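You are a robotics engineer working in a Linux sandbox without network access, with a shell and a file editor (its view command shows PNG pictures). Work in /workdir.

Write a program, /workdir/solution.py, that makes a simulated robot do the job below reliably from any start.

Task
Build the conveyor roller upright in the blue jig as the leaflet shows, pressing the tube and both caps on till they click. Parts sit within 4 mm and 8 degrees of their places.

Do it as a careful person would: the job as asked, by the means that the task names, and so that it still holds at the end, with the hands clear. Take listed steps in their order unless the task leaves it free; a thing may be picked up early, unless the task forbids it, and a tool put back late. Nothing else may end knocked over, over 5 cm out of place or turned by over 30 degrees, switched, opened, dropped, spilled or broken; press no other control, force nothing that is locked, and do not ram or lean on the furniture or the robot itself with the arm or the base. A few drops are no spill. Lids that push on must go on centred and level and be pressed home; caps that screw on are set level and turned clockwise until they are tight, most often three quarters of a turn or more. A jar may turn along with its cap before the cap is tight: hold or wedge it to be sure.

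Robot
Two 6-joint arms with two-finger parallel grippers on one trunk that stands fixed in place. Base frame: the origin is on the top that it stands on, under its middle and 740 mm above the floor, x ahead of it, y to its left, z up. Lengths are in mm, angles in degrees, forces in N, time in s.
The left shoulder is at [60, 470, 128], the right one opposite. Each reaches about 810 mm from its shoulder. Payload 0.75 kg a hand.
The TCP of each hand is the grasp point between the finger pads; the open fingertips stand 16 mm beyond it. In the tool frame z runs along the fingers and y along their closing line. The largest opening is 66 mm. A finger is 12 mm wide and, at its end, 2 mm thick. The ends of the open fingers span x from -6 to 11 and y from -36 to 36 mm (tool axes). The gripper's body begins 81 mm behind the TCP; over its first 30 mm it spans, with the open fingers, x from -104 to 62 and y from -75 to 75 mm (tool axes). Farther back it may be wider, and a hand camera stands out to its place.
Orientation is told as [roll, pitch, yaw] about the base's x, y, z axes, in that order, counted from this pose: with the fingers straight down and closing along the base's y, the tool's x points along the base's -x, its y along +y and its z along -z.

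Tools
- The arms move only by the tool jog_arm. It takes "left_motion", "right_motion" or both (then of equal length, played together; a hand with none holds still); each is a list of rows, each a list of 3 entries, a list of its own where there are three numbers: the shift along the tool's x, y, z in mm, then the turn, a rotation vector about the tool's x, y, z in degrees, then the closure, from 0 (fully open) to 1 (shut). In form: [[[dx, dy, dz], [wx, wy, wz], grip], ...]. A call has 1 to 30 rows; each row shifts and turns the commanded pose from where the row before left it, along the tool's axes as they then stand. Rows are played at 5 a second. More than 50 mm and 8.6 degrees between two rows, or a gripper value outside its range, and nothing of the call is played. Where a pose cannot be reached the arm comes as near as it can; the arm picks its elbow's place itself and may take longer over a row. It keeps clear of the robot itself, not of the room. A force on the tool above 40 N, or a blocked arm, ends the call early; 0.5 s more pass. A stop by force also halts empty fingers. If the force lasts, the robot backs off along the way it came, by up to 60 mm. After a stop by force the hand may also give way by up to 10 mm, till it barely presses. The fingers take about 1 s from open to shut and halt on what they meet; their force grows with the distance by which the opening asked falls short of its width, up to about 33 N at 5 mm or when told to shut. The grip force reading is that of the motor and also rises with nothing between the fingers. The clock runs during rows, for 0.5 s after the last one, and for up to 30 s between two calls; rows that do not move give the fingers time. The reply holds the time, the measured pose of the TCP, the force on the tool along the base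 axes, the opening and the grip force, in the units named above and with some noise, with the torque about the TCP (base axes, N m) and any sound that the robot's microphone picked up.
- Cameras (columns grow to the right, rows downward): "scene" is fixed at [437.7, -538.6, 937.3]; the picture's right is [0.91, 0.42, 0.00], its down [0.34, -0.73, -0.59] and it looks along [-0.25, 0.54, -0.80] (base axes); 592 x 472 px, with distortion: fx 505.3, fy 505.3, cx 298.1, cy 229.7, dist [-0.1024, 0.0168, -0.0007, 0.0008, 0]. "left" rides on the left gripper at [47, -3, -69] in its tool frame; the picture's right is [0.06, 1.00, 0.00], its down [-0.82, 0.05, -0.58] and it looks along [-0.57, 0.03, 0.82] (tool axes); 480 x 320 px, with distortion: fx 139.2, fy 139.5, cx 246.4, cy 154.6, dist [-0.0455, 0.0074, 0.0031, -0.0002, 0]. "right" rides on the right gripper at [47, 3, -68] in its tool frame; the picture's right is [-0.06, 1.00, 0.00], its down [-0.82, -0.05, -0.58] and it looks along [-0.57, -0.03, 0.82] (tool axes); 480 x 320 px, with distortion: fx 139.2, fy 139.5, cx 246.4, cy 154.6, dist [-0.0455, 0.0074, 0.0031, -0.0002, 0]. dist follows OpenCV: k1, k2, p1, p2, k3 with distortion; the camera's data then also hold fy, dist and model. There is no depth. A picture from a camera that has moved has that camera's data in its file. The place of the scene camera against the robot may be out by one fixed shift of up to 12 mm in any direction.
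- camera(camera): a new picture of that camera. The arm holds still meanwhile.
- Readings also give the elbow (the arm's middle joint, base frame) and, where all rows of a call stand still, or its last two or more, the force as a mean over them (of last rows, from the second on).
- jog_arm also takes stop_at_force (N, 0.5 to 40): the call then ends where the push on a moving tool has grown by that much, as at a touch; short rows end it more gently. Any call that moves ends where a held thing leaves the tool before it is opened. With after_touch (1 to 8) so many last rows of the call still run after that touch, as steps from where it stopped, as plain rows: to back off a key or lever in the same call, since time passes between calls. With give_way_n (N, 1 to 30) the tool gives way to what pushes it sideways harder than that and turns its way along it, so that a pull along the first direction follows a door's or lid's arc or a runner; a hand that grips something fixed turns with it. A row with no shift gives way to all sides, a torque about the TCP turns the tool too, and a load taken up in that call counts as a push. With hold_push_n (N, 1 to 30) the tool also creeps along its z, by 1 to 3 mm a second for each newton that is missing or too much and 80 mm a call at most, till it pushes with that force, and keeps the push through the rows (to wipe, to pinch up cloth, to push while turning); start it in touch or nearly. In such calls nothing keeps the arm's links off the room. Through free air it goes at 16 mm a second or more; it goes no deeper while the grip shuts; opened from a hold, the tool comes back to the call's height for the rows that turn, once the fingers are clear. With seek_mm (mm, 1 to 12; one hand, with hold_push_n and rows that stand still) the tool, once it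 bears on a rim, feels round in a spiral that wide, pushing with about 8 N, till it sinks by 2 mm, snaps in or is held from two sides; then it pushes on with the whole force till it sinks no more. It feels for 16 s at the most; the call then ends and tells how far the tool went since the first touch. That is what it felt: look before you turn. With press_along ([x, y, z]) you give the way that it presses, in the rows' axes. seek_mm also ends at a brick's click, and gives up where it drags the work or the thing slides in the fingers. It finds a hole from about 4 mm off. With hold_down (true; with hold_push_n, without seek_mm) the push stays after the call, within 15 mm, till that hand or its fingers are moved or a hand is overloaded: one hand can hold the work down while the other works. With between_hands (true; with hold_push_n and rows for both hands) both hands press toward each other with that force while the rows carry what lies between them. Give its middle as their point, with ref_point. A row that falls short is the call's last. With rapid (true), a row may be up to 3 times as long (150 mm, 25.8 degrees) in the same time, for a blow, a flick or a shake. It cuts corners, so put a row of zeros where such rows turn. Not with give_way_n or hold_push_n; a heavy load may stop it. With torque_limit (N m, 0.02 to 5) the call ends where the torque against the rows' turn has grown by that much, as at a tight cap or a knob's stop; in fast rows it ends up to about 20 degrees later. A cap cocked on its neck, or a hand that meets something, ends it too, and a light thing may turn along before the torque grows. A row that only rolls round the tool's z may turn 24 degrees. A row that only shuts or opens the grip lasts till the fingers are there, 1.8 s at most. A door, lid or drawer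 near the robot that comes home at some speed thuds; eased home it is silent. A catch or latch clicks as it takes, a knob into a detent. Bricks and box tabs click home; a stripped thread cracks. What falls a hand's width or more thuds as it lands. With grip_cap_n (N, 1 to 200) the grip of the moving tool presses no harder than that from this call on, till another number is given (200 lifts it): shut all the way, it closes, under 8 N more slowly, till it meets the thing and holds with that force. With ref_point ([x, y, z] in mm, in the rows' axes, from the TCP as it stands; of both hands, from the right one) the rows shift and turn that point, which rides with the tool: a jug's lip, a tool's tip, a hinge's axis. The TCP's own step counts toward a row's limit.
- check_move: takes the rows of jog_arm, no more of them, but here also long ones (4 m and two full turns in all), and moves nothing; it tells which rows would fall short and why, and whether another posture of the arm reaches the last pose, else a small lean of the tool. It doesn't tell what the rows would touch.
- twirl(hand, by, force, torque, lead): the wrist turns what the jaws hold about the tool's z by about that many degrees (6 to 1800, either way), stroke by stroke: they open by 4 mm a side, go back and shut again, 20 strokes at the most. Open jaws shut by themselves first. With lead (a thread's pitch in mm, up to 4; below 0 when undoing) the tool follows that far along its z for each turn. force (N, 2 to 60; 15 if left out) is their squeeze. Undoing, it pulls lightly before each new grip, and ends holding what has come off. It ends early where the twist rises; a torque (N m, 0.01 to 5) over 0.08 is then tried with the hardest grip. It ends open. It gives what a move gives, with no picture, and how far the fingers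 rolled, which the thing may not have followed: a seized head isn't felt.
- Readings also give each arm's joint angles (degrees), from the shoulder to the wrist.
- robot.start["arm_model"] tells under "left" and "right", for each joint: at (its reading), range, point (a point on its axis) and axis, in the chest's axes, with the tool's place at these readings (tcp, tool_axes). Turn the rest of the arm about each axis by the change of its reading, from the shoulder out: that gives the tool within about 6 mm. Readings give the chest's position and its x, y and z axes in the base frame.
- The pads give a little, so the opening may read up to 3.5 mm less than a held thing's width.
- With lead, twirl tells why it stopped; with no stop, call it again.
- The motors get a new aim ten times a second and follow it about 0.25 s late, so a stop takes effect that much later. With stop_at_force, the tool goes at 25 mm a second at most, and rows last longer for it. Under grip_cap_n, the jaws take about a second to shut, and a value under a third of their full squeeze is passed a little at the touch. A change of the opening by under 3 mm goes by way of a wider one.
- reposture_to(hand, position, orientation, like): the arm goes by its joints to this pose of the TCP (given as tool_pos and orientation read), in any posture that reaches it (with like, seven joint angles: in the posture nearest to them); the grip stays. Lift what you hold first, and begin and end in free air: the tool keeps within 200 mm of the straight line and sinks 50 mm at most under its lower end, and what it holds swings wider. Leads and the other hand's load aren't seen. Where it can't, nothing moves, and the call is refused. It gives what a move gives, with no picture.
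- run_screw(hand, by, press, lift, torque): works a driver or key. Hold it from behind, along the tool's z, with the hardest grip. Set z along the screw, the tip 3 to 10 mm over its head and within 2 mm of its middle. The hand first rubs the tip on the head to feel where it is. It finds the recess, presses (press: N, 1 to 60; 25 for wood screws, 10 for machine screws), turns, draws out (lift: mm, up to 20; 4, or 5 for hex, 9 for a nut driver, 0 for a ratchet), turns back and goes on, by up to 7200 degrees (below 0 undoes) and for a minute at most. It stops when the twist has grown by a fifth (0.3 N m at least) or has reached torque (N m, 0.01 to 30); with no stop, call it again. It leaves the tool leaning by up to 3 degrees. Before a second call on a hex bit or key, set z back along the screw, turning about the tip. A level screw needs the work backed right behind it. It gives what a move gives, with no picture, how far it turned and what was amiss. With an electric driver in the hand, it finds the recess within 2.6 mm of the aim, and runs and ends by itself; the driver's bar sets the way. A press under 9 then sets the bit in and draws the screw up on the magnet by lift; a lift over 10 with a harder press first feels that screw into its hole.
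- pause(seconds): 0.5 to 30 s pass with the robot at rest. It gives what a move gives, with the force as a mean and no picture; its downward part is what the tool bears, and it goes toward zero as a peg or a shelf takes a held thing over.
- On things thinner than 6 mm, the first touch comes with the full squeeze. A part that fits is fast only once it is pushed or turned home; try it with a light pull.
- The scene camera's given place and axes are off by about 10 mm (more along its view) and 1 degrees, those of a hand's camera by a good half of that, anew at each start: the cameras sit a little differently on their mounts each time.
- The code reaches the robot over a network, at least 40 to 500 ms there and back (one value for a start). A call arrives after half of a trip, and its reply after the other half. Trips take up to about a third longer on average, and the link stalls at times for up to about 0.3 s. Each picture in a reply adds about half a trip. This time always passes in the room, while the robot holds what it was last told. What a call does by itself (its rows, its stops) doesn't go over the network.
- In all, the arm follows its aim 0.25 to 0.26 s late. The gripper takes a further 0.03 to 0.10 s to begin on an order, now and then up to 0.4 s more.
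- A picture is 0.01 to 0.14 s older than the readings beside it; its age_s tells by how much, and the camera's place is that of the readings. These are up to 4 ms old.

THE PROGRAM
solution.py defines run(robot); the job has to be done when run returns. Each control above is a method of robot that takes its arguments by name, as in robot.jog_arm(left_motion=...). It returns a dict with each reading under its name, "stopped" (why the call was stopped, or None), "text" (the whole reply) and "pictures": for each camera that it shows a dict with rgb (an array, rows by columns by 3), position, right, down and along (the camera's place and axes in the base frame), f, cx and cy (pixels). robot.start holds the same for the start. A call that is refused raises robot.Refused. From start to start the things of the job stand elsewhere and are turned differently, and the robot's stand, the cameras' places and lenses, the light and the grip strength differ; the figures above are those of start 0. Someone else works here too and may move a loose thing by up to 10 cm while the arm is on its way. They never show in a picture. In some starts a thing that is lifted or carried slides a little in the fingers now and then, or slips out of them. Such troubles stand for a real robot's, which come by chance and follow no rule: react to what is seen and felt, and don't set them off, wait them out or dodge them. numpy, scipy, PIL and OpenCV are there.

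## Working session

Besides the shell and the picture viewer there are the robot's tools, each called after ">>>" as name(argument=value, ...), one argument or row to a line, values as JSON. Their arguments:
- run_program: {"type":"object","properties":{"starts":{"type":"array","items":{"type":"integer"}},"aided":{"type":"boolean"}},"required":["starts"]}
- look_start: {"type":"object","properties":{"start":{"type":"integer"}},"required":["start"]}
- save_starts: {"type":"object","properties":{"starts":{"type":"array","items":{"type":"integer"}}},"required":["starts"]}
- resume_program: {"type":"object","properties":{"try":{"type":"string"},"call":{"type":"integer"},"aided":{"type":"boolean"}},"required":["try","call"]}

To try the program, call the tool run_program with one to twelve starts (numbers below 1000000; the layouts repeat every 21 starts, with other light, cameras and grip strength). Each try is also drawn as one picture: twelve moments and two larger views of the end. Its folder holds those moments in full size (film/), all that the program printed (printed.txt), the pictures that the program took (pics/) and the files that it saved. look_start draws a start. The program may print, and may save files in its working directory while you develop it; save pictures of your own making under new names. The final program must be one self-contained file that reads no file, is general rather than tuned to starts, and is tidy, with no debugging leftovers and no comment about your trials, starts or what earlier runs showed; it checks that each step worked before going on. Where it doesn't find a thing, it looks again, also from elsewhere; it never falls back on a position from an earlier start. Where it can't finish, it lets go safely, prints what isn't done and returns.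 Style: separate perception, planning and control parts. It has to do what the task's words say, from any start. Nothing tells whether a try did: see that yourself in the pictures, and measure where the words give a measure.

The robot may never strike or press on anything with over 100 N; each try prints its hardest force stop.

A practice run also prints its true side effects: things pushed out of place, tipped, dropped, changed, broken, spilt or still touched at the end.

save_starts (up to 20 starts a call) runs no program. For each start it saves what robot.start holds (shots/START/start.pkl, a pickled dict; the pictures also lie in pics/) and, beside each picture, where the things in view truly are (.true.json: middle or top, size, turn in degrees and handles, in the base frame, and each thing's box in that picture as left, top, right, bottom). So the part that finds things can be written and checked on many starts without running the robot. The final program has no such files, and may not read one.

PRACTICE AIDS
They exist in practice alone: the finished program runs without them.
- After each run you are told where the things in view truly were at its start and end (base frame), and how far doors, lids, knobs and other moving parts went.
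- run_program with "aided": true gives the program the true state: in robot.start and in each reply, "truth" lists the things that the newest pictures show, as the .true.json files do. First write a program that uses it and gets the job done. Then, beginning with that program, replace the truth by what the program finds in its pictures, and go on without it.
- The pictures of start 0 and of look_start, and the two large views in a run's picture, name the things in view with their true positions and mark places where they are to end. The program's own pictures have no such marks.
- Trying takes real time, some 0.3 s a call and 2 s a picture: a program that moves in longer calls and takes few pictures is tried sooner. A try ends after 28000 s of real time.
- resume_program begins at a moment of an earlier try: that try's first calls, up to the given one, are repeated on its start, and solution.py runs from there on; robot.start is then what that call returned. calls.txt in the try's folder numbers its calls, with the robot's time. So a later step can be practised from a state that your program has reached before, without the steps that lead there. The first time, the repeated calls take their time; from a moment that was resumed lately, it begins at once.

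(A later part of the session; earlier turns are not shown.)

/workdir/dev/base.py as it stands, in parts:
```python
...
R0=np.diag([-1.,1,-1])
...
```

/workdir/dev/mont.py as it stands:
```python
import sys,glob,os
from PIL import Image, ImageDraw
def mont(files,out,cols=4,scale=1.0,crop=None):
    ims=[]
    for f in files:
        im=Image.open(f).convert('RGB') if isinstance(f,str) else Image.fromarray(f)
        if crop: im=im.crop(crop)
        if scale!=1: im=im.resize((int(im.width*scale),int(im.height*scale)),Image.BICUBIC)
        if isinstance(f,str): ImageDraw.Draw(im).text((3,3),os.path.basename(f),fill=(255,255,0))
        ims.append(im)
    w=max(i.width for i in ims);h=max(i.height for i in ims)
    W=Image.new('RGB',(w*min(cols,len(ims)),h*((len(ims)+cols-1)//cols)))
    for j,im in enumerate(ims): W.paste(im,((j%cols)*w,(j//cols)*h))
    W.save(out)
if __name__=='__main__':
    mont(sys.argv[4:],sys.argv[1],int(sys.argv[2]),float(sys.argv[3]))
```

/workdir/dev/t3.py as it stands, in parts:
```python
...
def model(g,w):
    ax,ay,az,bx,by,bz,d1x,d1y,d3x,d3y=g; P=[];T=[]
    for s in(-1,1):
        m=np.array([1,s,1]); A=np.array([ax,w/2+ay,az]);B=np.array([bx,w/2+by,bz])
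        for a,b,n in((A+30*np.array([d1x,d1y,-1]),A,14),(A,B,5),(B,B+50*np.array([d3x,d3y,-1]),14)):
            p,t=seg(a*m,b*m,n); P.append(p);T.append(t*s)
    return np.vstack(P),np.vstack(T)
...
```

```bash
cd /workdir/dev; cat > kin.py <<'EOF'
import numpy as np
from scipy.spatial.transform import Rotation as Rot
def Rx(a): c,s=np.cos(a),np.sin(a); return np.array([[1,0,0],[0,c,-s],[0,s,c]])
def Ry(a): c,s=np.cos(a),np.sin(a); return np.array([[c,0,s],[0,1,0],[-s,0,c]])
def Rz(a): c,s=np.cos(a),np.sin(a); return np.array([[c,-s,0],[s,c,0],[0,0,1]])
L1,L2,L3,OFF=305.94,300.,200.,np.arctan2(60,300)
FLIP=np.diag([1.,1,1])
def fk(S,q):
    q=np.radians(q); A=Rz(q[0]); E=S+A@Ry(q[1]+OFF)@[0,0,L1]; F=A@Ry(q[1]+q[2]); W=E+F@[0,0,L2]
    R=F@Rz(q[3])@Ry(q[4])@Rz(q[5]); return W+R[:,2]*L3,R
def ik(S,p,R):
    d=p-R[:,2]*L3-S; az=np.arctan2(d[1],d[0]); r=np.hypot(d[0],d[1]); D=np.hypot(r,d[2])
    b=np.arccos(np.clip((D*D-L1*L1-L2*L2)/(2*L1*L2),-1,1)); u=np.arctan2(r,d[2])-np.arctan2(L2*np.sin(b),L1+L2*np.cos(b))
    M=(Rz(az)@Ry(u+b)).T@R
    return np.degrees([az,u-OFF,b+OFF,np.arctan2(M[1,2],M[0,2]),np.arccos(M[2,2]),np.arctan2(M[2,1],-M[2,0])])
EOF
cat > t4.py <<'EOF'
from kin import *
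import re
np.set_printoptions(precision=2, suppress=True, linewidth=200)
S=np.array([60,470,128.]); R0=np.diag([-1.,1,-1])
k=0
for l in open('/workdir/runs/004_start1/printed.txt'):
    m=re.match(r'(.*) t ([\d.]+) cmd \[(.*?)\] err \[(.*?)\] rot \[(.*?)\] F \[(.*?)\] w.* q \[(.*?)\]',l)
    if not m or m[1] in('yaw','grip') or float(m[2])<1: continue
    f=lambda s:np.array(s.replace(',',' ').split(),float)
    p=f(m[3]); R=Rz(np.radians(-45))@R0; qc=ik(S,p,R); qm=ik(S,p+f(m[4]),Rot.from_rotvec(f(m[5]),degrees=True).as_matrix()@R)
    k+=1
    if k==1: print(qm,m[7],fk(S,qm)[0],p+f(m[4]))
    if k%2 or k>62: print(m[1],qc[:3],qm-qc)
EOF
python3 t4.py
```

```text
[-47.66 -13.52  90.18   0.08 103.13  -3.14] 47.7, -13.4, 0.0, 90.1, -0.1, 103.1, 3.1 [249.4 262.6 302.9] [249.4 262.6 302.9]
go [-47.86 -13.07  90.32] [ 0.21 -0.44 -0.14  0.08  0.38 -0.27]
zero [-47.86 -13.07  90.32] [ 0.14 -0.37 -0.09  0.08  0.26 -0.24]
[1, 0, 0] [-47.71 -12.95  90.2 ] [-0.03 -0.37 -0.04  0.08  0.34 -0.21]
[1, 0, 0] [-47.42 -12.7   89.96] [-0.29 -0.26  0.19  0.06  0.28 -0.38]
[1, 0, 0] [-47.12 -12.44  89.71] [-0.52 -0.29  0.44  0.13  0.14 -0.59]
[1, 0, 0] [-46.83 -12.19  89.46] [-0.43 -0.24  0.41  0.13  0.26 -0.5 ]
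[-1, 0, 0] [-46.83 -12.19  89.46] [-0.12 -0.13  0.33  0.13  0.09 -0.19]
[-1, 0, 0] [-47.12 -12.44  89.71] [0.13 0.12 0.06 0.06 0.04 0.14]
[-1, 0, 0] [-47.42 -12.7   89.96] [ 0.09  0.41 -0.22  0.13  0.1   0.12]
[-1, 0, 0] [-47.71 -12.95  90.2 ] [ 0.06  0.64 -0.35  0.13 -0.    0.09]
[-1, 0, 0] [-48.01 -13.2   90.44] [ 0.2   0.86 -0.25  0.04  0.03  0.21]
[-1, 0, 0] [-48.32 -13.44  90.68] [ 0.22  1.07 -0.28  0.03 -0.02  0.23]
[0, 1, 0] [-48.33 -13.71  90.93] [-0.01  1.11 -0.34  0.03  0.02 -0.01]
[0, 1, 0] [-48.06 -13.98  91.2 ] [-0.2   1.18 -0.41  0.03  0.01 -0.29]
[0, 1, 0] [-47.78 -14.26  91.46] [-0.25  1.28 -0.51  0.03  0.02 -0.34]
[0, 1, 0] [-47.5  -14.53  91.72] [-0.28  1.29 -0.38  0.03  0.02 -0.37]
[0, -1, 0] [-47.5  -14.53  91.72] [-0.08  1.09 -0.25  0.03  0.08 -0.17]
[0, -1, 0] [-47.78 -14.26  91.46] [0.15 0.82 0.03 0.03 0.08 0.15]
[0, -1, 0] [-48.06 -13.98  91.2 ] [0.26 0.47 0.24 0.03 0.07 0.27]
[0, -1, 0] [-48.33 -13.71  90.93] [0.17 0.23 0.39 0.1  0.09 0.19]
[0, -1, 0] [-48.6  -13.43  90.67] [ 0.12 -0.11  0.61  0.04 -0.01  0.13]
[0, -1, 0] [-48.87 -13.15  90.4 ] [ 0.05 -0.34  0.57  0.13  0.07  0.08]
[0, 0, 1] [-49.   -12.97  90.02] [ 0.03 -0.37  0.71  0.06 -0.12  0.04]
[0, 0, 1] [-49.   -12.88  89.55] [ 0.04 -0.36  0.68  0.06 -0.11  0.06]
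[0, 0, 1] [-49.   -12.79  89.07] [ 0.06 -0.28  0.43  0.06  0.07  0.07]
[0, 0, 1] [-49.   -12.7   88.59] [ 0.04 -0.27  0.6   0.06 -0.11  0.05]
[0, 0, -1] [-49.   -12.7   88.59] [ 0.05 -0.26  0.49  0.06 -0.01  0.06]
[0, 0, -1] [-49.   -12.79  89.07] [ 0.01 -0.11 -0.15  0.06  0.47  0.02]
[0, 0, -1] [-49.   -12.88  89.55] [ 0.03 -0.01 -0.4   0.01  0.27  0.04]
[0, 0, -1] [-49.   -12.97  90.02] [ 0.01  0.09 -0.5   0.01  0.27  0.02]
[0, 0, -1] [-49.   -13.05  90.5 ] [ 0.03  0.23 -0.44 -0.01  0.35  0.03]
[0, 0, -1] [-49.   -13.13  90.97] [-0.04  0.19 -0.38  0.07  0.26 -0.02]
[0, 0, -1] [-49.   -13.17  91.2 ] [-0.01  0.34 -0.53 -0.01  0.33 -0.01]
z [-50.31  -9.95 106.42] [ 0.19 -0.42 -0.67  0.05  0.52  0.18]
z [-50.31  -6.18 118.25] [-0.14 -0.32 -0.79  0.06  0.55 -0.16]
z [-50.31  -1.65 123.79] [-0.23 -0.39 -0.58  0.05  0.55 -0.25]
 [-50.31  -9.95 106.42] [ 0.1   1.38  1.   -0.02 -0.67 -0.1 ]
```

```bash
mkdir -p /workdir/dev/src; cd /workdir/dev; cat > src/10_geom.py <<'EOF'
import cv2
import numpy as np
from scipy.spatial.transform import Rotation

# ---------------------------------------------------------------------------------------------
# Geometry (mm and degrees throughout)
# ---------------------------------------------------------------------------------------------

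UP = np.array([0.0, 0.0, 1.0])
FINGERS_DOWN = np.diag([-1.0, 1.0, -1.0])


def vec(*values):
    return np.array(values, float)


def norm(v):
    return float(np.linalg.norm(v))


def unit(v):
    return v / np.linalg.norm(v, axis=-1, keepdims=True)


def turn(rotvec):
    """Rotation matrix of a rotation vector."""
    angle = norm(rotvec)
    if angle < 1e-12:
        return np.eye(3)
    x, y, z = np.asarray(rotvec, float) / angle
    k = np.array([[0, -z, y], [z, 0, -x], [-y, x, 0]])
    angle = np.radians(angle)
    return np.eye(3) + np.sin(angle) * k + (1 - np.cos(angle)) * k @ k


def rotvec(matrix):
    return Rotation.from_matrix(matrix).as_rotvec(degrees=True)


def angle_between(a, b):
    return float(np.degrees(np.arctan2(norm(np.cross(a, b)), np.dot(a, b))))


def swing(a, b):
    """The least rotation that takes direction a to direction b."""
    axis = np.cross(a, b)
    return turn(axis / max(norm(axis), 1e-12) * angle_between(a, b))


def wrap(degrees):
    return (degrees + 180.0) % 360.0 - 180.0


class Pose:
    """A rigid placement: position p and axes R (as columns)."""

    def __init__(self, p=(0, 0, 0), R=None):
        self.p = np.array(p, float)
        self.R = np.eye(3) if R is None else R

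    def __matmul__(self, other):
        return Pose(self.p + self.R @ other.p, self.R @ other.R)

    def inverse(self):
        return Pose(-self.R.T @ self.p, self.R.T)

    def apply(self, points):
        return np.asarray(points, float) @ self.R.T + self.p

    def local(self, points):
        return (np.asarray(points, float) - self.p) @ self.R

    def shifted(self, shift):
        return Pose(self.p + shift, self.R)

    def nudged(self, six):
        """Shifted by six[:3] and turned about its own origin by six[3:], both in outer axes."""
        return Pose(self.p + six[:3], turn(six[3:6]) @ self.R)

    def toward(self, other, share):
        return Pose(self.p + share * (other.p - self.p), self.R @ turn(share * rotvec(self.R.T @ other.R)))

    @property
    def axis(self):
        return self.R[:, 2]


def hand_axes(yaw, lean=0.0):
    """Tool axes: fingers down, leaning `lean` away from the camera's side, then turned by `yaw`."""
    return turn(vec(0, 0, yaw)) @ turn(vec(0, -lean, 0)) @ FINGERS_DOWN


class Kinematics:
    """Closed-form model of one arm, elbow up and wrist not flipped."""

    LOW = vec(-170, -100, 16, -170, 4, -170)
    HIGH = vec(170, 68, 174, 170, 123, 170)

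    def __init__(self, model, chest):
        points = np.array(model["point"], float)
        self.shoulder = points[1] + chest
        self.upper = norm(points[3] - points[1])
        self.fore = norm(points[5] - points[3])
        self.hand = norm(np.array(model["tcp"]) - points[5])
        reading = model["at"]
        self.crank = reading[3] - angle_between(points[3] - points[1], points[5] - points[3])

    def links(self, q):
        """Elbow, wrist and tool pose at joint angles q."""
        waist = turn(vec(0, 0, q[0]))
        elbow = self.shoulder + waist @ turn(vec(0, q[1] + self.crank, 0)) @ UP * self.upper
        forearm = waist @ turn(vec(0, q[1] + q[2], 0))
        wrist = elbow + forearm[:, 2] * self.fore
        R = forearm @ turn(vec(0, 0, q[3])) @ turn(vec(0, q[4], 0)) @ turn(vec(0, 0, q[5]))
        return elbow, wrist, Pose(wrist + R[:, 2] * self.hand, R)

    def forward(self, q):
        return self.links(q)[2]

    def joints(self, pose):
        d = pose.p - pose.axis * self.hand - self.shoulder
        cosine = (d @ d - self.upper ** 2 - self.fore ** 2) / (2 * self.upper * self.fore)
        bend = np.arccos(np.clip(cosine, -1, 1))
        raised = np.arctan2(np.hypot(d[0], d[1]), d[2]) - np.arctan2(
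            self.fore * np.sin(bend), self.upper + self.fore * np.cos(bend))
        waist, raised, bend = np.degrees([np.arctan2(d[1], d[0]), raised, bend])
        m = (turn(vec(0, 0, waist)) @ turn(vec(0, raised + bend, 0))).T @ pose.R
        wrist = np.degrees([np.arctan2(m[1, 2], m[0, 2]), np.arccos(np.clip(m[2, 2], -1, 1)),
                            np.arctan2(m[2, 1], -m[2, 0])])
        return np.r_[waist, raised - self.crank, bend + self.crank, wrist]

    def margin(self, pose):
        """Degrees left to the nearest joint limit; negative where the pose is out of reach."""
        q = self.joints(pose)
        return float(min((q - self.LOW).min(), (self.HIGH - q).min()))

    def bearing(self, point):
        d = point[:2] - self.shoulder[:2]
        return float(np.degrees(np.arctan2(d[1], d[0])))

EOF
cat > src/50_arm.py <<'EOF'

# ---------------------------------------------------------------------------------------------
# Control
# ---------------------------------------------------------------------------------------------

class Arm:
    """Moves one arm to poses as its joints read them, making up for their friction and sag."""

    PLAY = vec(0.22, 0.70, 0.52, 0.15, 0.25, 0.20)      # half the dead band of each joint
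    STILL = vec(0.03, 0.05, 0.05, 0.08, 0.08, 0.15)     # joint errors that are let be

    def __init__(self, robot, side):
        self.robot, self.side = robot, side
        start = robot.start
        self.kin = Kinematics(start["arm_model"][side], vec(0, 0, start["chest position"][2]))
        self.reply = start
        self.sent = self.pose                # the pose last commanded
        self.centre = np.zeros(6)            # command minus reading in the middle of each dead band
        self.closure = 1 - self.opening / MAX_OPENING if self.opening < MAX_OPENING - 2 else 0.0
        self.sounds = []

    @property
    def pose(self):
        angles = self.reply[self.side + "_orientation"]
        return Pose(self.reply[self.side + "_tool_pos"],
                    Rotation.from_euler("xyz", angles, degrees=True).as_matrix() @ FINGERS_DOWN)

    @property
    def opening(self):
        return float(self.reply[self.side + "_gripper_width"])

    @property
    def force(self):
        return np.array(self.reply.get(self.side + "_mean force", self.reply[self.side + "_contact_force"]))

    def jog(self, rows, **options):
        self.reply = self.robot.jog_arm(**{self.side + "_motion": rows}, **options)
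        return self.reply["stopped"]

    def play(self, poses, rest=0, **options):
        """Commands the poses, one a row. Returns why the arm stopped early, or None."""
        rows, last = [], self.sent
        for pose in poses:
            step = last.inverse() @ pose
            rows.append([step.p.tolist(), rotvec(step.R).tolist(), self.closure])
            last = pose
        rows += [[[0, 0, 0], [0, 0, 0], self.closure]] * rest
        for first in range(0, len(rows), 30):
            stopped = self.jog(rows[first:first + 30], **options)
            if stopped:
                self.resync()
                return stopped
        self.sent = last
        return None

    def resync(self):
        """After a call that moved the command by itself, takes the command to be where the arm is."""
        self.sent = self.kin.forward(self.kin.joints(self.pose) + self.centre)

    def note_friction(self, before):
        """Learns where the dead bands lie from the way the joints last moved."""
        now = self.kin.joints(self.pose)
        lead = self.kin.joints(self.sent) - now
        moved = now - before
        slid = (abs(moved) > 3 * self.STILL) & (moved * (lead - self.centre) > -0.5 * self.PLAY * abs(moved))
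        self.centre = np.where(slid, lead - np.sign(moved) * self.PLAY,
                               np.clip(self.centre, lead - self.PLAY, lead + self.PLAY))

    def aim(self, goal, coming_from):
        """The command that brings the joints from the angles `coming_from` to rest at `goal`."""
        q = self.kin.joints(goal)
        way = q - coming_from
        return self.kin.forward(np.where(abs(way) > self.STILL, q + np.sign(way) * self.PLAY, coming_from)
                                + self.centre)

    def move(self, goals, speed=25.0, **options):
        """Goes through the poses in straight lines, at `speed` mm a row."""
        before, last, poses = self.kin.joints(self.pose), self.pose, []
        q = before
        for goal in goals:
            count = int(np.ceil(max(norm(goal.p - last.p) / speed, norm(rotvec(last.R.T @ goal.R)) / 6.0, 1e-6)))
            for i in range(count):
                pose = last.toward(goal, (i + 1) / count)
                poses.append(self.aim(pose, q))
                before, q = q, self.kin.joints(pose)
            last = goal
        stopped = self.play(poses, **options)
        if not stopped:
            self.note_friction(before)
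        return stopped

    def settle(self, goal, within=0.5, tries=6):
        """Brings the readings to the goal, then takes the strain off the joints so that they stay."""
        for _ in range(tries):
            pose = self.pose
            if norm(pose.p - goal.p) < within and norm(rotvec(pose.R.T @ goal.R)) < 0.3 * within + 0.15:
                break
            if self.move([goal], speed=10.0):
                break
        self.relax()

    def relax(self):
        self.play([self.kin.forward(self.kin.joints(self.pose) + self.centre)])

    def grip(self, opening, **options):
        self.closure = float(np.clip(1 - opening / MAX_OPENING, 0, 1))
        return self.play([], rest=1, **options)

EOF
cat > dbg.py <<'EOF'

import pickle
np.set_printoptions(precision=1, suppress=True, linewidth=200)
MAX_OPENING=66.0
LOG=[]
def truth(r): return {t['name'].split()[0]:t for t in r['truth']}
def pic(a,cam=None,tag=''):
    r=a.robot.camera(camera=cam or a.side); LOG.append((tag,cam or a.side,r,a.reply)); return r
def show(a,tag,goal=None):
    p=a.pose; r=a.reply
    print(tag,'t',r['time'],'p',p.p,*(('err',p.p-goal.p,rotvec(p.R@goal.R.T)) if goal else ()),'F',a.force,'w',a.opening,r[a.side+'_grip_force'],r['stopped'] or '',{k:v for k,v in r.items() if not k.startswith(('left_','right_','chest','left joints','right joints')) and k not in('text','truth','pictures','time','stopped')} or '')
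def dump(): pickle.dump(LOG,open('log.pkl','wb'))
EOF
cat > e2.py <<'EOF'
def run(robot):
    T=truth(robot.start); a=Arm(robot,'left'); pic(a,tag='start')
    def go(p,yaw,lean=0,tag=None,settle=False):
        g=Pose(p,hand_axes(yaw,lean)); 
        if a.kin.margin(g)<0: print('unreachable',p,yaw,lean); return
        a.move([g]); show(a,'go',g)
        if settle:
            for i in range(4): a.move([g]); show(a,'  it',g)
            a.relax(); show(a,'  relax',g); a.play([],rest=10); show(a,'  wait',g)
        if tag: pic(a,tag=tag)
    for name,top in(('black',46),('red',20),('yellow',28),('roller',100),('steel',201),('jig',40)):
        c=np.array(T[name]['centre']) if name!='jig' else vec(237,201,0); yaw=a.kin.bearing(c); u=turn(vec(0,0,yaw))[:,0]
        z=lambda h,back=0: np.r_[c[:2],top+h]-back*u
        hi=max(a.pose.p[2],270) if name=='steel' or name=='jig' else 200
        go(np.r_[a.pose.p[:2],hi],a.kin.bearing(a.pose.p),0); go(np.r_[c[:2],hi],yaw,0,name)
        go(z(40,-25),yaw,0,name,settle=name in('black','steel')); go(z(40,0),yaw,0,name); go(z(35,25),yaw,15,name)
        if name=='steel':
            go(z(35,60),yaw,0,name); go(z(-30,70),yaw,0,name); go(z(40,70),yaw,0)
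        if name in('black','red','yellow'):
            go(z(30,45),yaw,20,name)
        go(np.r_[c[:2],max(hi,top+60)],yaw,0)
    dump()
EOF
cat src/10_geom.py src/50_arm.py dbg.py e2.py > ../solution.py
```

```text
(no output)
```

>>> run_program(
  starts=[1],
  aided=true,
)

```text
start 1: the program ran to its end; ended at 106 s after 84 calls; force stops 0; side effects: none; picture: runs/005_start1/film.png
truly, at the start (base frame, mm): steel spindle middle [488.0, 375.0, 104.0], turned -135.0 degrees; black drive pulley middle [244.0, 333.0, 23.0], turned -147.0 degrees; roller tube middle [89.0, 80.0, 50.0], turned -128.0 degrees; yellow bearing cap middle [182.0, -23.0, 14.0], turned 94.0 degrees; red spindle cap middle [404.0, 279.0, 10.0], turned -70.0 degrees
truly, at the end (base frame, mm): steel spindle middle [488.0, 375.0, 104.0], turned -135.0 degrees; black drive pulley middle [244.0, 333.0, 23.0], turned -147.0 degrees; roller tube middle [89.0, 80.0, 50.0], turned -128.0 degrees; yellow bearing cap middle [182.0, -23.0, 14.0], turned 94.0 degrees; red spindle cap middle [404.0, 279.0, 10.0], turned -70.0 degrees; leaflet middle [396.0, -26.0, 133.0], turned -134.0 degrees
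.  -0.1] F [ 0.2 -1.1  3.9] w 66.0 0.1  
go t 59.5 p [ 88.6  77.9 135. ] err [-0.4 -2.1 -5. ] [0.6 0.  0.1] F [ 0.5 -9.1  0.7] w 66.0 0.0  
go t 61.5 p [ 88.7 105.7 137.9] err [1.6 0.8 2.9] [0.  0.  0.4] F [-0.5 -6.9  1.4] w 66.0 0.0  
go t 63.7 p [ 85.3  80.8 201.3] err [-3.7  0.8  1.3] [-0.7 -0.1 -0.1] F [-0.5  8.  -3.4] w 66.0 0.0  
go t 65.2 p [ 84.6  81.5 269.5] err [-0.7  0.7 -0.5] [0.  0.  0.1] F [-0.1  8.  -6.1] w 66.0 0.1  
go t 70.1 p [487.7 378.  269.9] err [-0.3  3.  -0.1] [-0.5  0.  -0.3] F [-11.2   2.2  -7.1] w 66.0 0.0  
go t 71.9 p [513.6 369.  242.1] err [ 1.2 -0.6  1.1] [-0.2  0.   0.5] F [-10.8   2.7  -4.5] w 66.0 0.1  
  it t 73.0 p [514.4 368.5 241.9] err [ 2.  -1.1  0.9] [-0.1 -0.2  0.3] F [ 0.4 -0.2 -1.3] w 66.0 0.0  
  it t 74.1 p [515.  371.5 242.1] err [2.6 1.9 1.1] [ 0.2 -0.2  0.3] F [ 9.1 -2.   3.6] w 66.0 0.0  
  it t 75.2 p [513.4 368.6 237.4] err [ 1.  -1.  -3.6] [-0.1  0.4  0. ] F [12.6 -1.8  5. ] w 66.0 0.1  
  it t 76.2 p [511.7 368.7 238.7] err [-0.7 -0.9 -2.3] [-0.1  0.3 -0.1] F [ 9.3 -2.9  1.5] w 66.0 0.0  
  relax t 77.3 p [511.5 368.9 238.9] err [-0.9 -0.7 -2.1] [-0.1  0.4 -0.1] F [ 1.7 -0.5 -1.5] w 66.0 0.0  
  wait t 80.1 p [511.4 368.8 239.5] err [-1.  -0.8 -1.5] [-0.1  0.3 -0.1] F [ 4.  -1.1  0.6] w 66.0 0.1  
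go t 81.8 p [487.8 377.7 243.5] err [-0.2  2.7  2.5] [ 0.  -0.4  0. ] F [11.2 -2.7  4.2] w 66.0 0.0  
go t 83.8 p [462.4 377.5 237.2] err [-1.2 -2.9  1.2] [ 0.2 -0.4 -0.6] F [ 7.5 -1.3  3.4] w 66.0 0.1  
go t 85.7 p [427.5 388.2 239.6] err [-1.9  0.2  3.6] [-0.1 -0.8 -0.2] F [-8.5  1.7 -5.3] w 66.0 0.1  
go t 87.7 p [420.7 389.7 172.6] err [ 1.  -0.5  1.6] [ 0.2  0.3 -0.2] F [ 1.2 -1.5  3.4] w 66.0 0.0  
go t 89.8 p [419.5 390.6 235. ] err [-0.2  0.4 -6. ] [ 0.3  0.4 -0.2] F [ 0.  -0.7 -4.4] w 66.0 0.1  
go t 91.6 p [487.5 375.5 272.9] err [-0.5  0.5  2.9] [ 0.1 -0.4 -0.1] F [-10.1   1.9  -6.8] w 66.0 0.0  
go t 92.7 p [487.8 375.2 273.8] err [ 0.3 -0.3  0.9] [-0.  -0.1 -0.1] F [-12.    2.2  -6.8] w 66.0 0.1  
go t 96.2 p [236.2 201.1 267. ] err [-0.8  0.1 -5.9] [ 0.9  0.1 -0. ] F [ 2.8 -3.9  4.3] w 66.0 0.1  
go t 99.3 p [251.2 180.5  86.5] err [0.5 0.4 6.5] [-0.7 -0.8 -0.2] F [ 0.9 -1.3  2.9] w 66.0 0.1  
go t 101.1 p [238.3 200.4  76.5] err [ 1.3 -0.6 -3.5] [ 0.4  0.1 -0.1] F [ 4.2 -6.5 -1.1] w 66.0 0.0  
go t 103.2 p [221.4 221.   77.2] err [-1.9 -0.9  2.2] [-0.2 -0.  -0.1] F [ 3.2 -5.1 -0.6] w 66.0 0.2  
go t 106.2 p [237.1 202.2 273.9] err [0.1 1.2 1. ] [-0.3 -0.1  0.1] F [-3.9  5.1 -4.6] w 66.0 0.1
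```

```bash
cd /workdir/runs/005_start1; head -12 printed.txt | cut -c1-150; cd pics; ls *_left.png | wc -l; python3 - <<'EOF'
import sys,glob; sys.path.insert(0,'/workdir/dev')
from mont import mont
fs=sorted(glob.glob('*_left.png'))[2:]
mont(fs,'/workdir/pics/a.png',6,1.6,(145,0,345,200))
EOF
```

```text
go t 2.7 p [237.3 347.4 199.5] err [ 0.7  1.9 -0.5] [0.3 0.2 0.4] F [0.1 0.4 2.9] w 66.0 0.1  
go t 3.8 p [243.5 333.7 197.9] err [-0.5  0.7 -2.1] [ 0.  -0.1 -0.1] F [-4.2  3.4 -3.7] w 66.0 0.1  
go t 6.2 p [264.5 314.9  87.8] err [ 0.4 -3.2  1.8] [-0.2 -0.3 -0.3] F [0.8 0.  3.5] w 66.0 0.0  
  it t 7.3 p [264.3 318.   85.5] err [ 0.2 -0.1 -0.5] [0.  0.  0.2] F [ 2.5 -2.5  2.1] w 66.0 0.2  
  it t 8.5 p [263.3 318.3  85.1] err [-0.8  0.2 -0.9] [0.1 0.2 0.2] F [ 3.1 -2.4 -2. ] w 66.0 0.0  
  it t 9.6 p [264.  318.1  85.7] err [-0.1  0.  -0.3] [-0.   0.1  0.2] F [ 0.8 -0.9 -4.2] w 66.0 0.1  
  it t 10.8 p [263.4 316.3  86.1] err [-0.7 -1.8  0.1] [ 0.   0.  -0.3] F [ 2.7 -1.5 -2.2] w 66.0 0.1  
  relax t 11.8 p [263.  315.6  86.1] err [-1.1 -2.5  0.1] [ 0.  -0.1 -0.3] F [-0.3  0.8 -1.4] w 66.0 0.1  
  wait t 14.7 p [263.1 315.4  86.4] err [-1.  -2.7  0.4] [ 0.  -0.1 -0.3] F [ 0.2  0.5 -1.4] w 66.0 0.0  
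go t 16.4 p [244.1 331.   86.7] err [ 0.1 -2.   0.7] [-0.  -0.2 -0.2] F [ 5.4 -5.4 -1.3] w 66.0 0.1  
go t 18.4 p [226.1 347.3  81. ] err [ 2.2 -0.6  0. ] [ 0.2 -0.3  0.1] F [ 3.8 -4.   1. ] w 66.0 0.0  
go t 20.0 p [208.8 361.   76. ] err [0.9 1.1 0. ] [-0.  -0.2  0. ] F [ 3.6 -3.2  1.6] w 66.0 0.0  
31
```

View /workdir/pics/a.png

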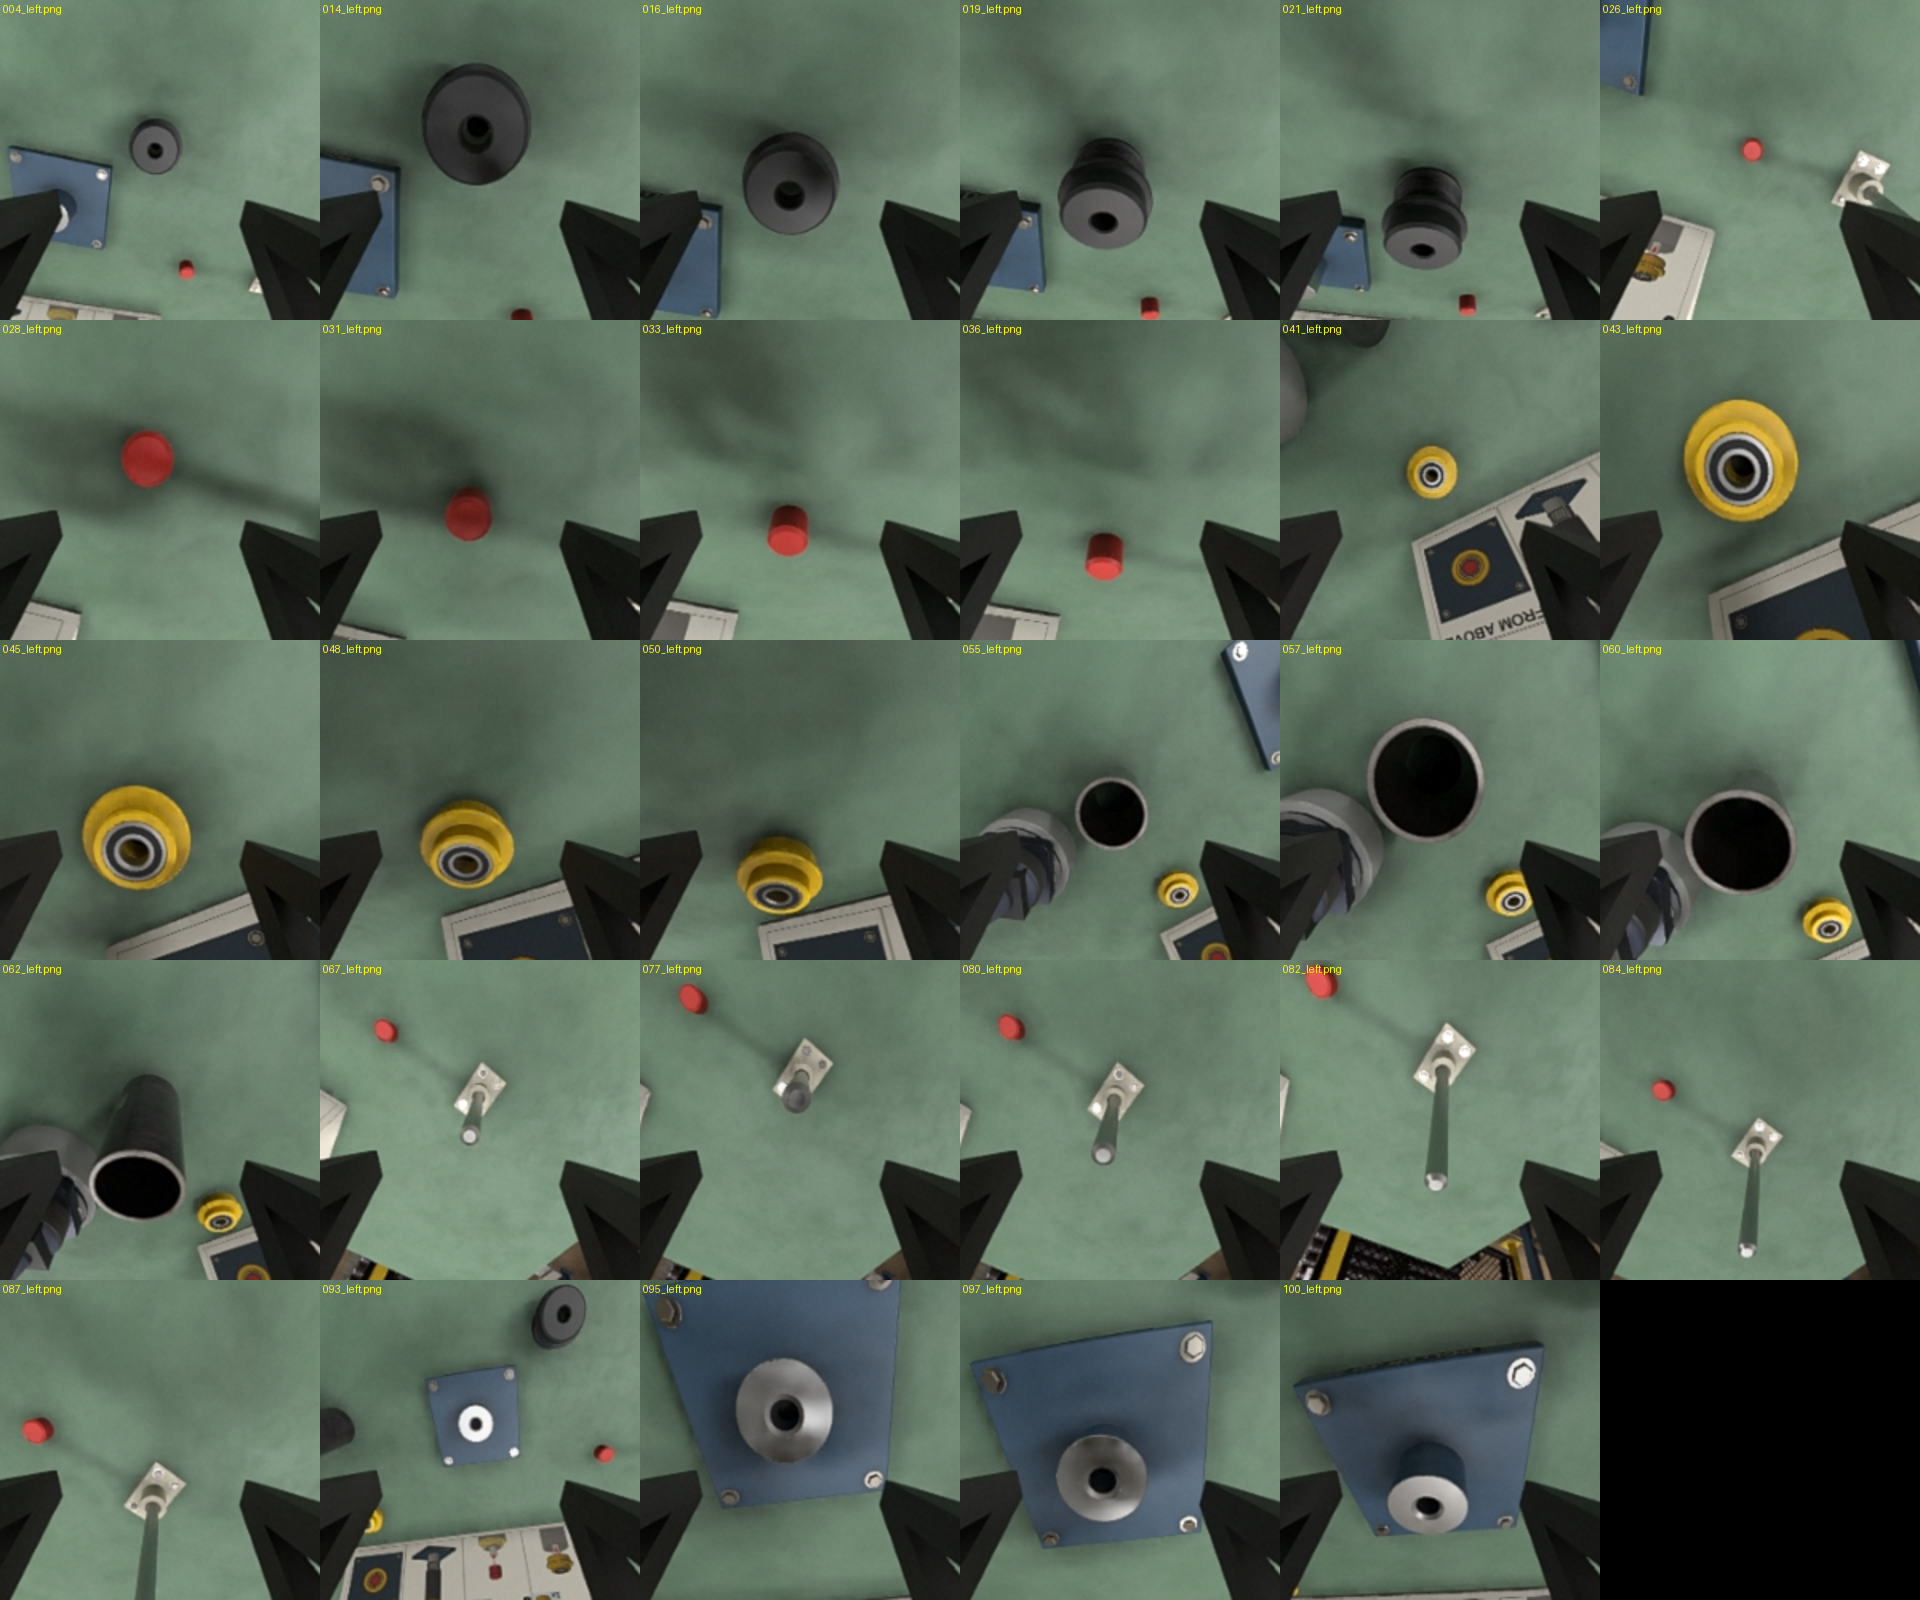

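```bash
cd /workdir/dev; cat > e3.py <<'EOF'
def run(robot):
    rng=np.random.default_rng(1); D=[]
    a=Arm(robot,'left')
    for p in ([240,250,300],[480,250,330]):
        g=Pose(p,hand_axes(a.kin.bearing(vec(*p)),10)); a.move([g]); q0=a.kin.joints(g); d=np.zeros(6)
        for i in range(110):
            if i%3==0 or i>60 and i%3==1:
                d=0.75*d+rng.normal(size=6)*vec(.4,.9,.8,.5,.6,.5)*rng.choice([.3,1,1.5],6)
                a.play([a.kin.forward(q0+d)])
            else: a.play([],rest=1)
            D.append((a.reply['time'],a.kin.joints(a.sent),a.kin.joints(a.pose),a.reply['left_joint angles'],a.reply['left_contact_force'],a.reply['left_wrist_torque']))
    pickle.dump(D,open('id.pkl','wb'))
EOF
cat src/10_geom.py src/50_arm.py dbg.py e3.py > ../solution.py
```

```text
(no output)
```

>>> run_program(
  starts=[1,4],
)

```text
start 1: the program ran to its end; ended at 245 s after 222 calls; force stops 0; side effects: none; picture: runs/006_start1/film.png
truly, at the start (base frame, mm): steel spindle middle [488.0, 375.0, 104.0], turned -135.0 degrees; black drive pulley middle [244.0, 333.0, 23.0], turned -147.0 degrees; roller tube middle [89.0, 80.0, 50.0], turned -128.0 degrees; yellow bearing cap middle [182.0, -23.0, 14.0], turned 94.0 degrees; red spindle cap middle [404.0, 279.0, 10.0], turned -70.0 degrees
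truly, at the end (base frame, mm): steel spindle middle [488.0, 375.0, 104.0], turned -135.0 degrees; black drive pulley middle [244.0, 333.0, 23.0], turned -147.0 degrees; roller tube middle [89.0, 80.0, 50.0], turned -128.0 degrees; yellow bearing cap middle [182.0, -23.0, 14.0], turned 94.0 degrees; red spindle cap middle [404.0, 279.0, 10.0], turned -70.0 degrees; leaflet middle [396.0, -26.0, 133.0], turned -134.0 degrees

start 4: the program ran to its end; ended at 240 s after 222 calls; force stops 0; side effects: none; picture: runs/006_start4/film.png
truly, at the start (base frame, mm): steel spindle middle [488.0, 375.0, 104.0], turned -135.0 degrees; black drive pulley middle [404.0, 356.0, 23.0], turned -106.0 degrees; roller tube middle [317.0, 281.0, 50.0], turned -1.0 degrees; yellow bearing cap middle [150.0, -88.0, 14.0], turned 149.0 degrees; red spindle cap middle [164.0, 116.0, 10.0], turned 71.0 degrees
truly, at the end (base frame, mm): steel spindle middle [488.0, 375.0, 104.0], turned -135.0 degrees; black drive pulley middle [404.0, 356.0, 23.0], turned -106.0 degrees; roller tube middle [317.0, 281.0, 50.0], turned -1.0 degrees; yellow bearing cap middle [150.0, -88.0, 14.0], turned 149.0 degrees; red spindle cap middle [164.0, 116.0, 10.0], turned 71.0 degrees; leaflet middle [471.0, -4.0, 133.0], turned -136.0 degrees
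```

```bash
cd /workdir/dev; ls ../runs; cat > t5.py <<'EOF'
import pickle,glob,numpy as np
from PIL import Image, ImageDraw
fs=sorted(glob.glob('../runs/*/id.pkl'))
D=pickle.load(open(fs[0],'rb'))
W=Image.new('RGB',(1900,1200),'white'); d=ImageDraw.Draw(W)
for j in range(6):
    for h in range(2):
        S=D[110*h:110*h+110]; c=np.array([x[1][j] for x in S]); m=np.array([x[2][j] for x in S]); mu=c.mean(); sc=90/abs(c-mu).max()
        x=10+950*h+np.arange(110)*8.4; y0=100+200*j
        d.line([(a+k,y0-(b-mu)*sc) for a,b in zip(x,c) for k in(-8,0)],fill='red'); 
        for a,b in zip(x,m): d.ellipse([a-2,y0-(b-mu)*sc-2,a+2,y0-(b-mu)*sc+2],fill='blue')
        d.text((10+950*h,y0-95),f'q{j+1} full scale +-{abs(c-mu).max():.2f}',fill='black')
W.save('../pics/a.png')
EOF
python3 t5.py
```

```text
003_start1
004_start1
005_start1
006_start1
006_start4
```

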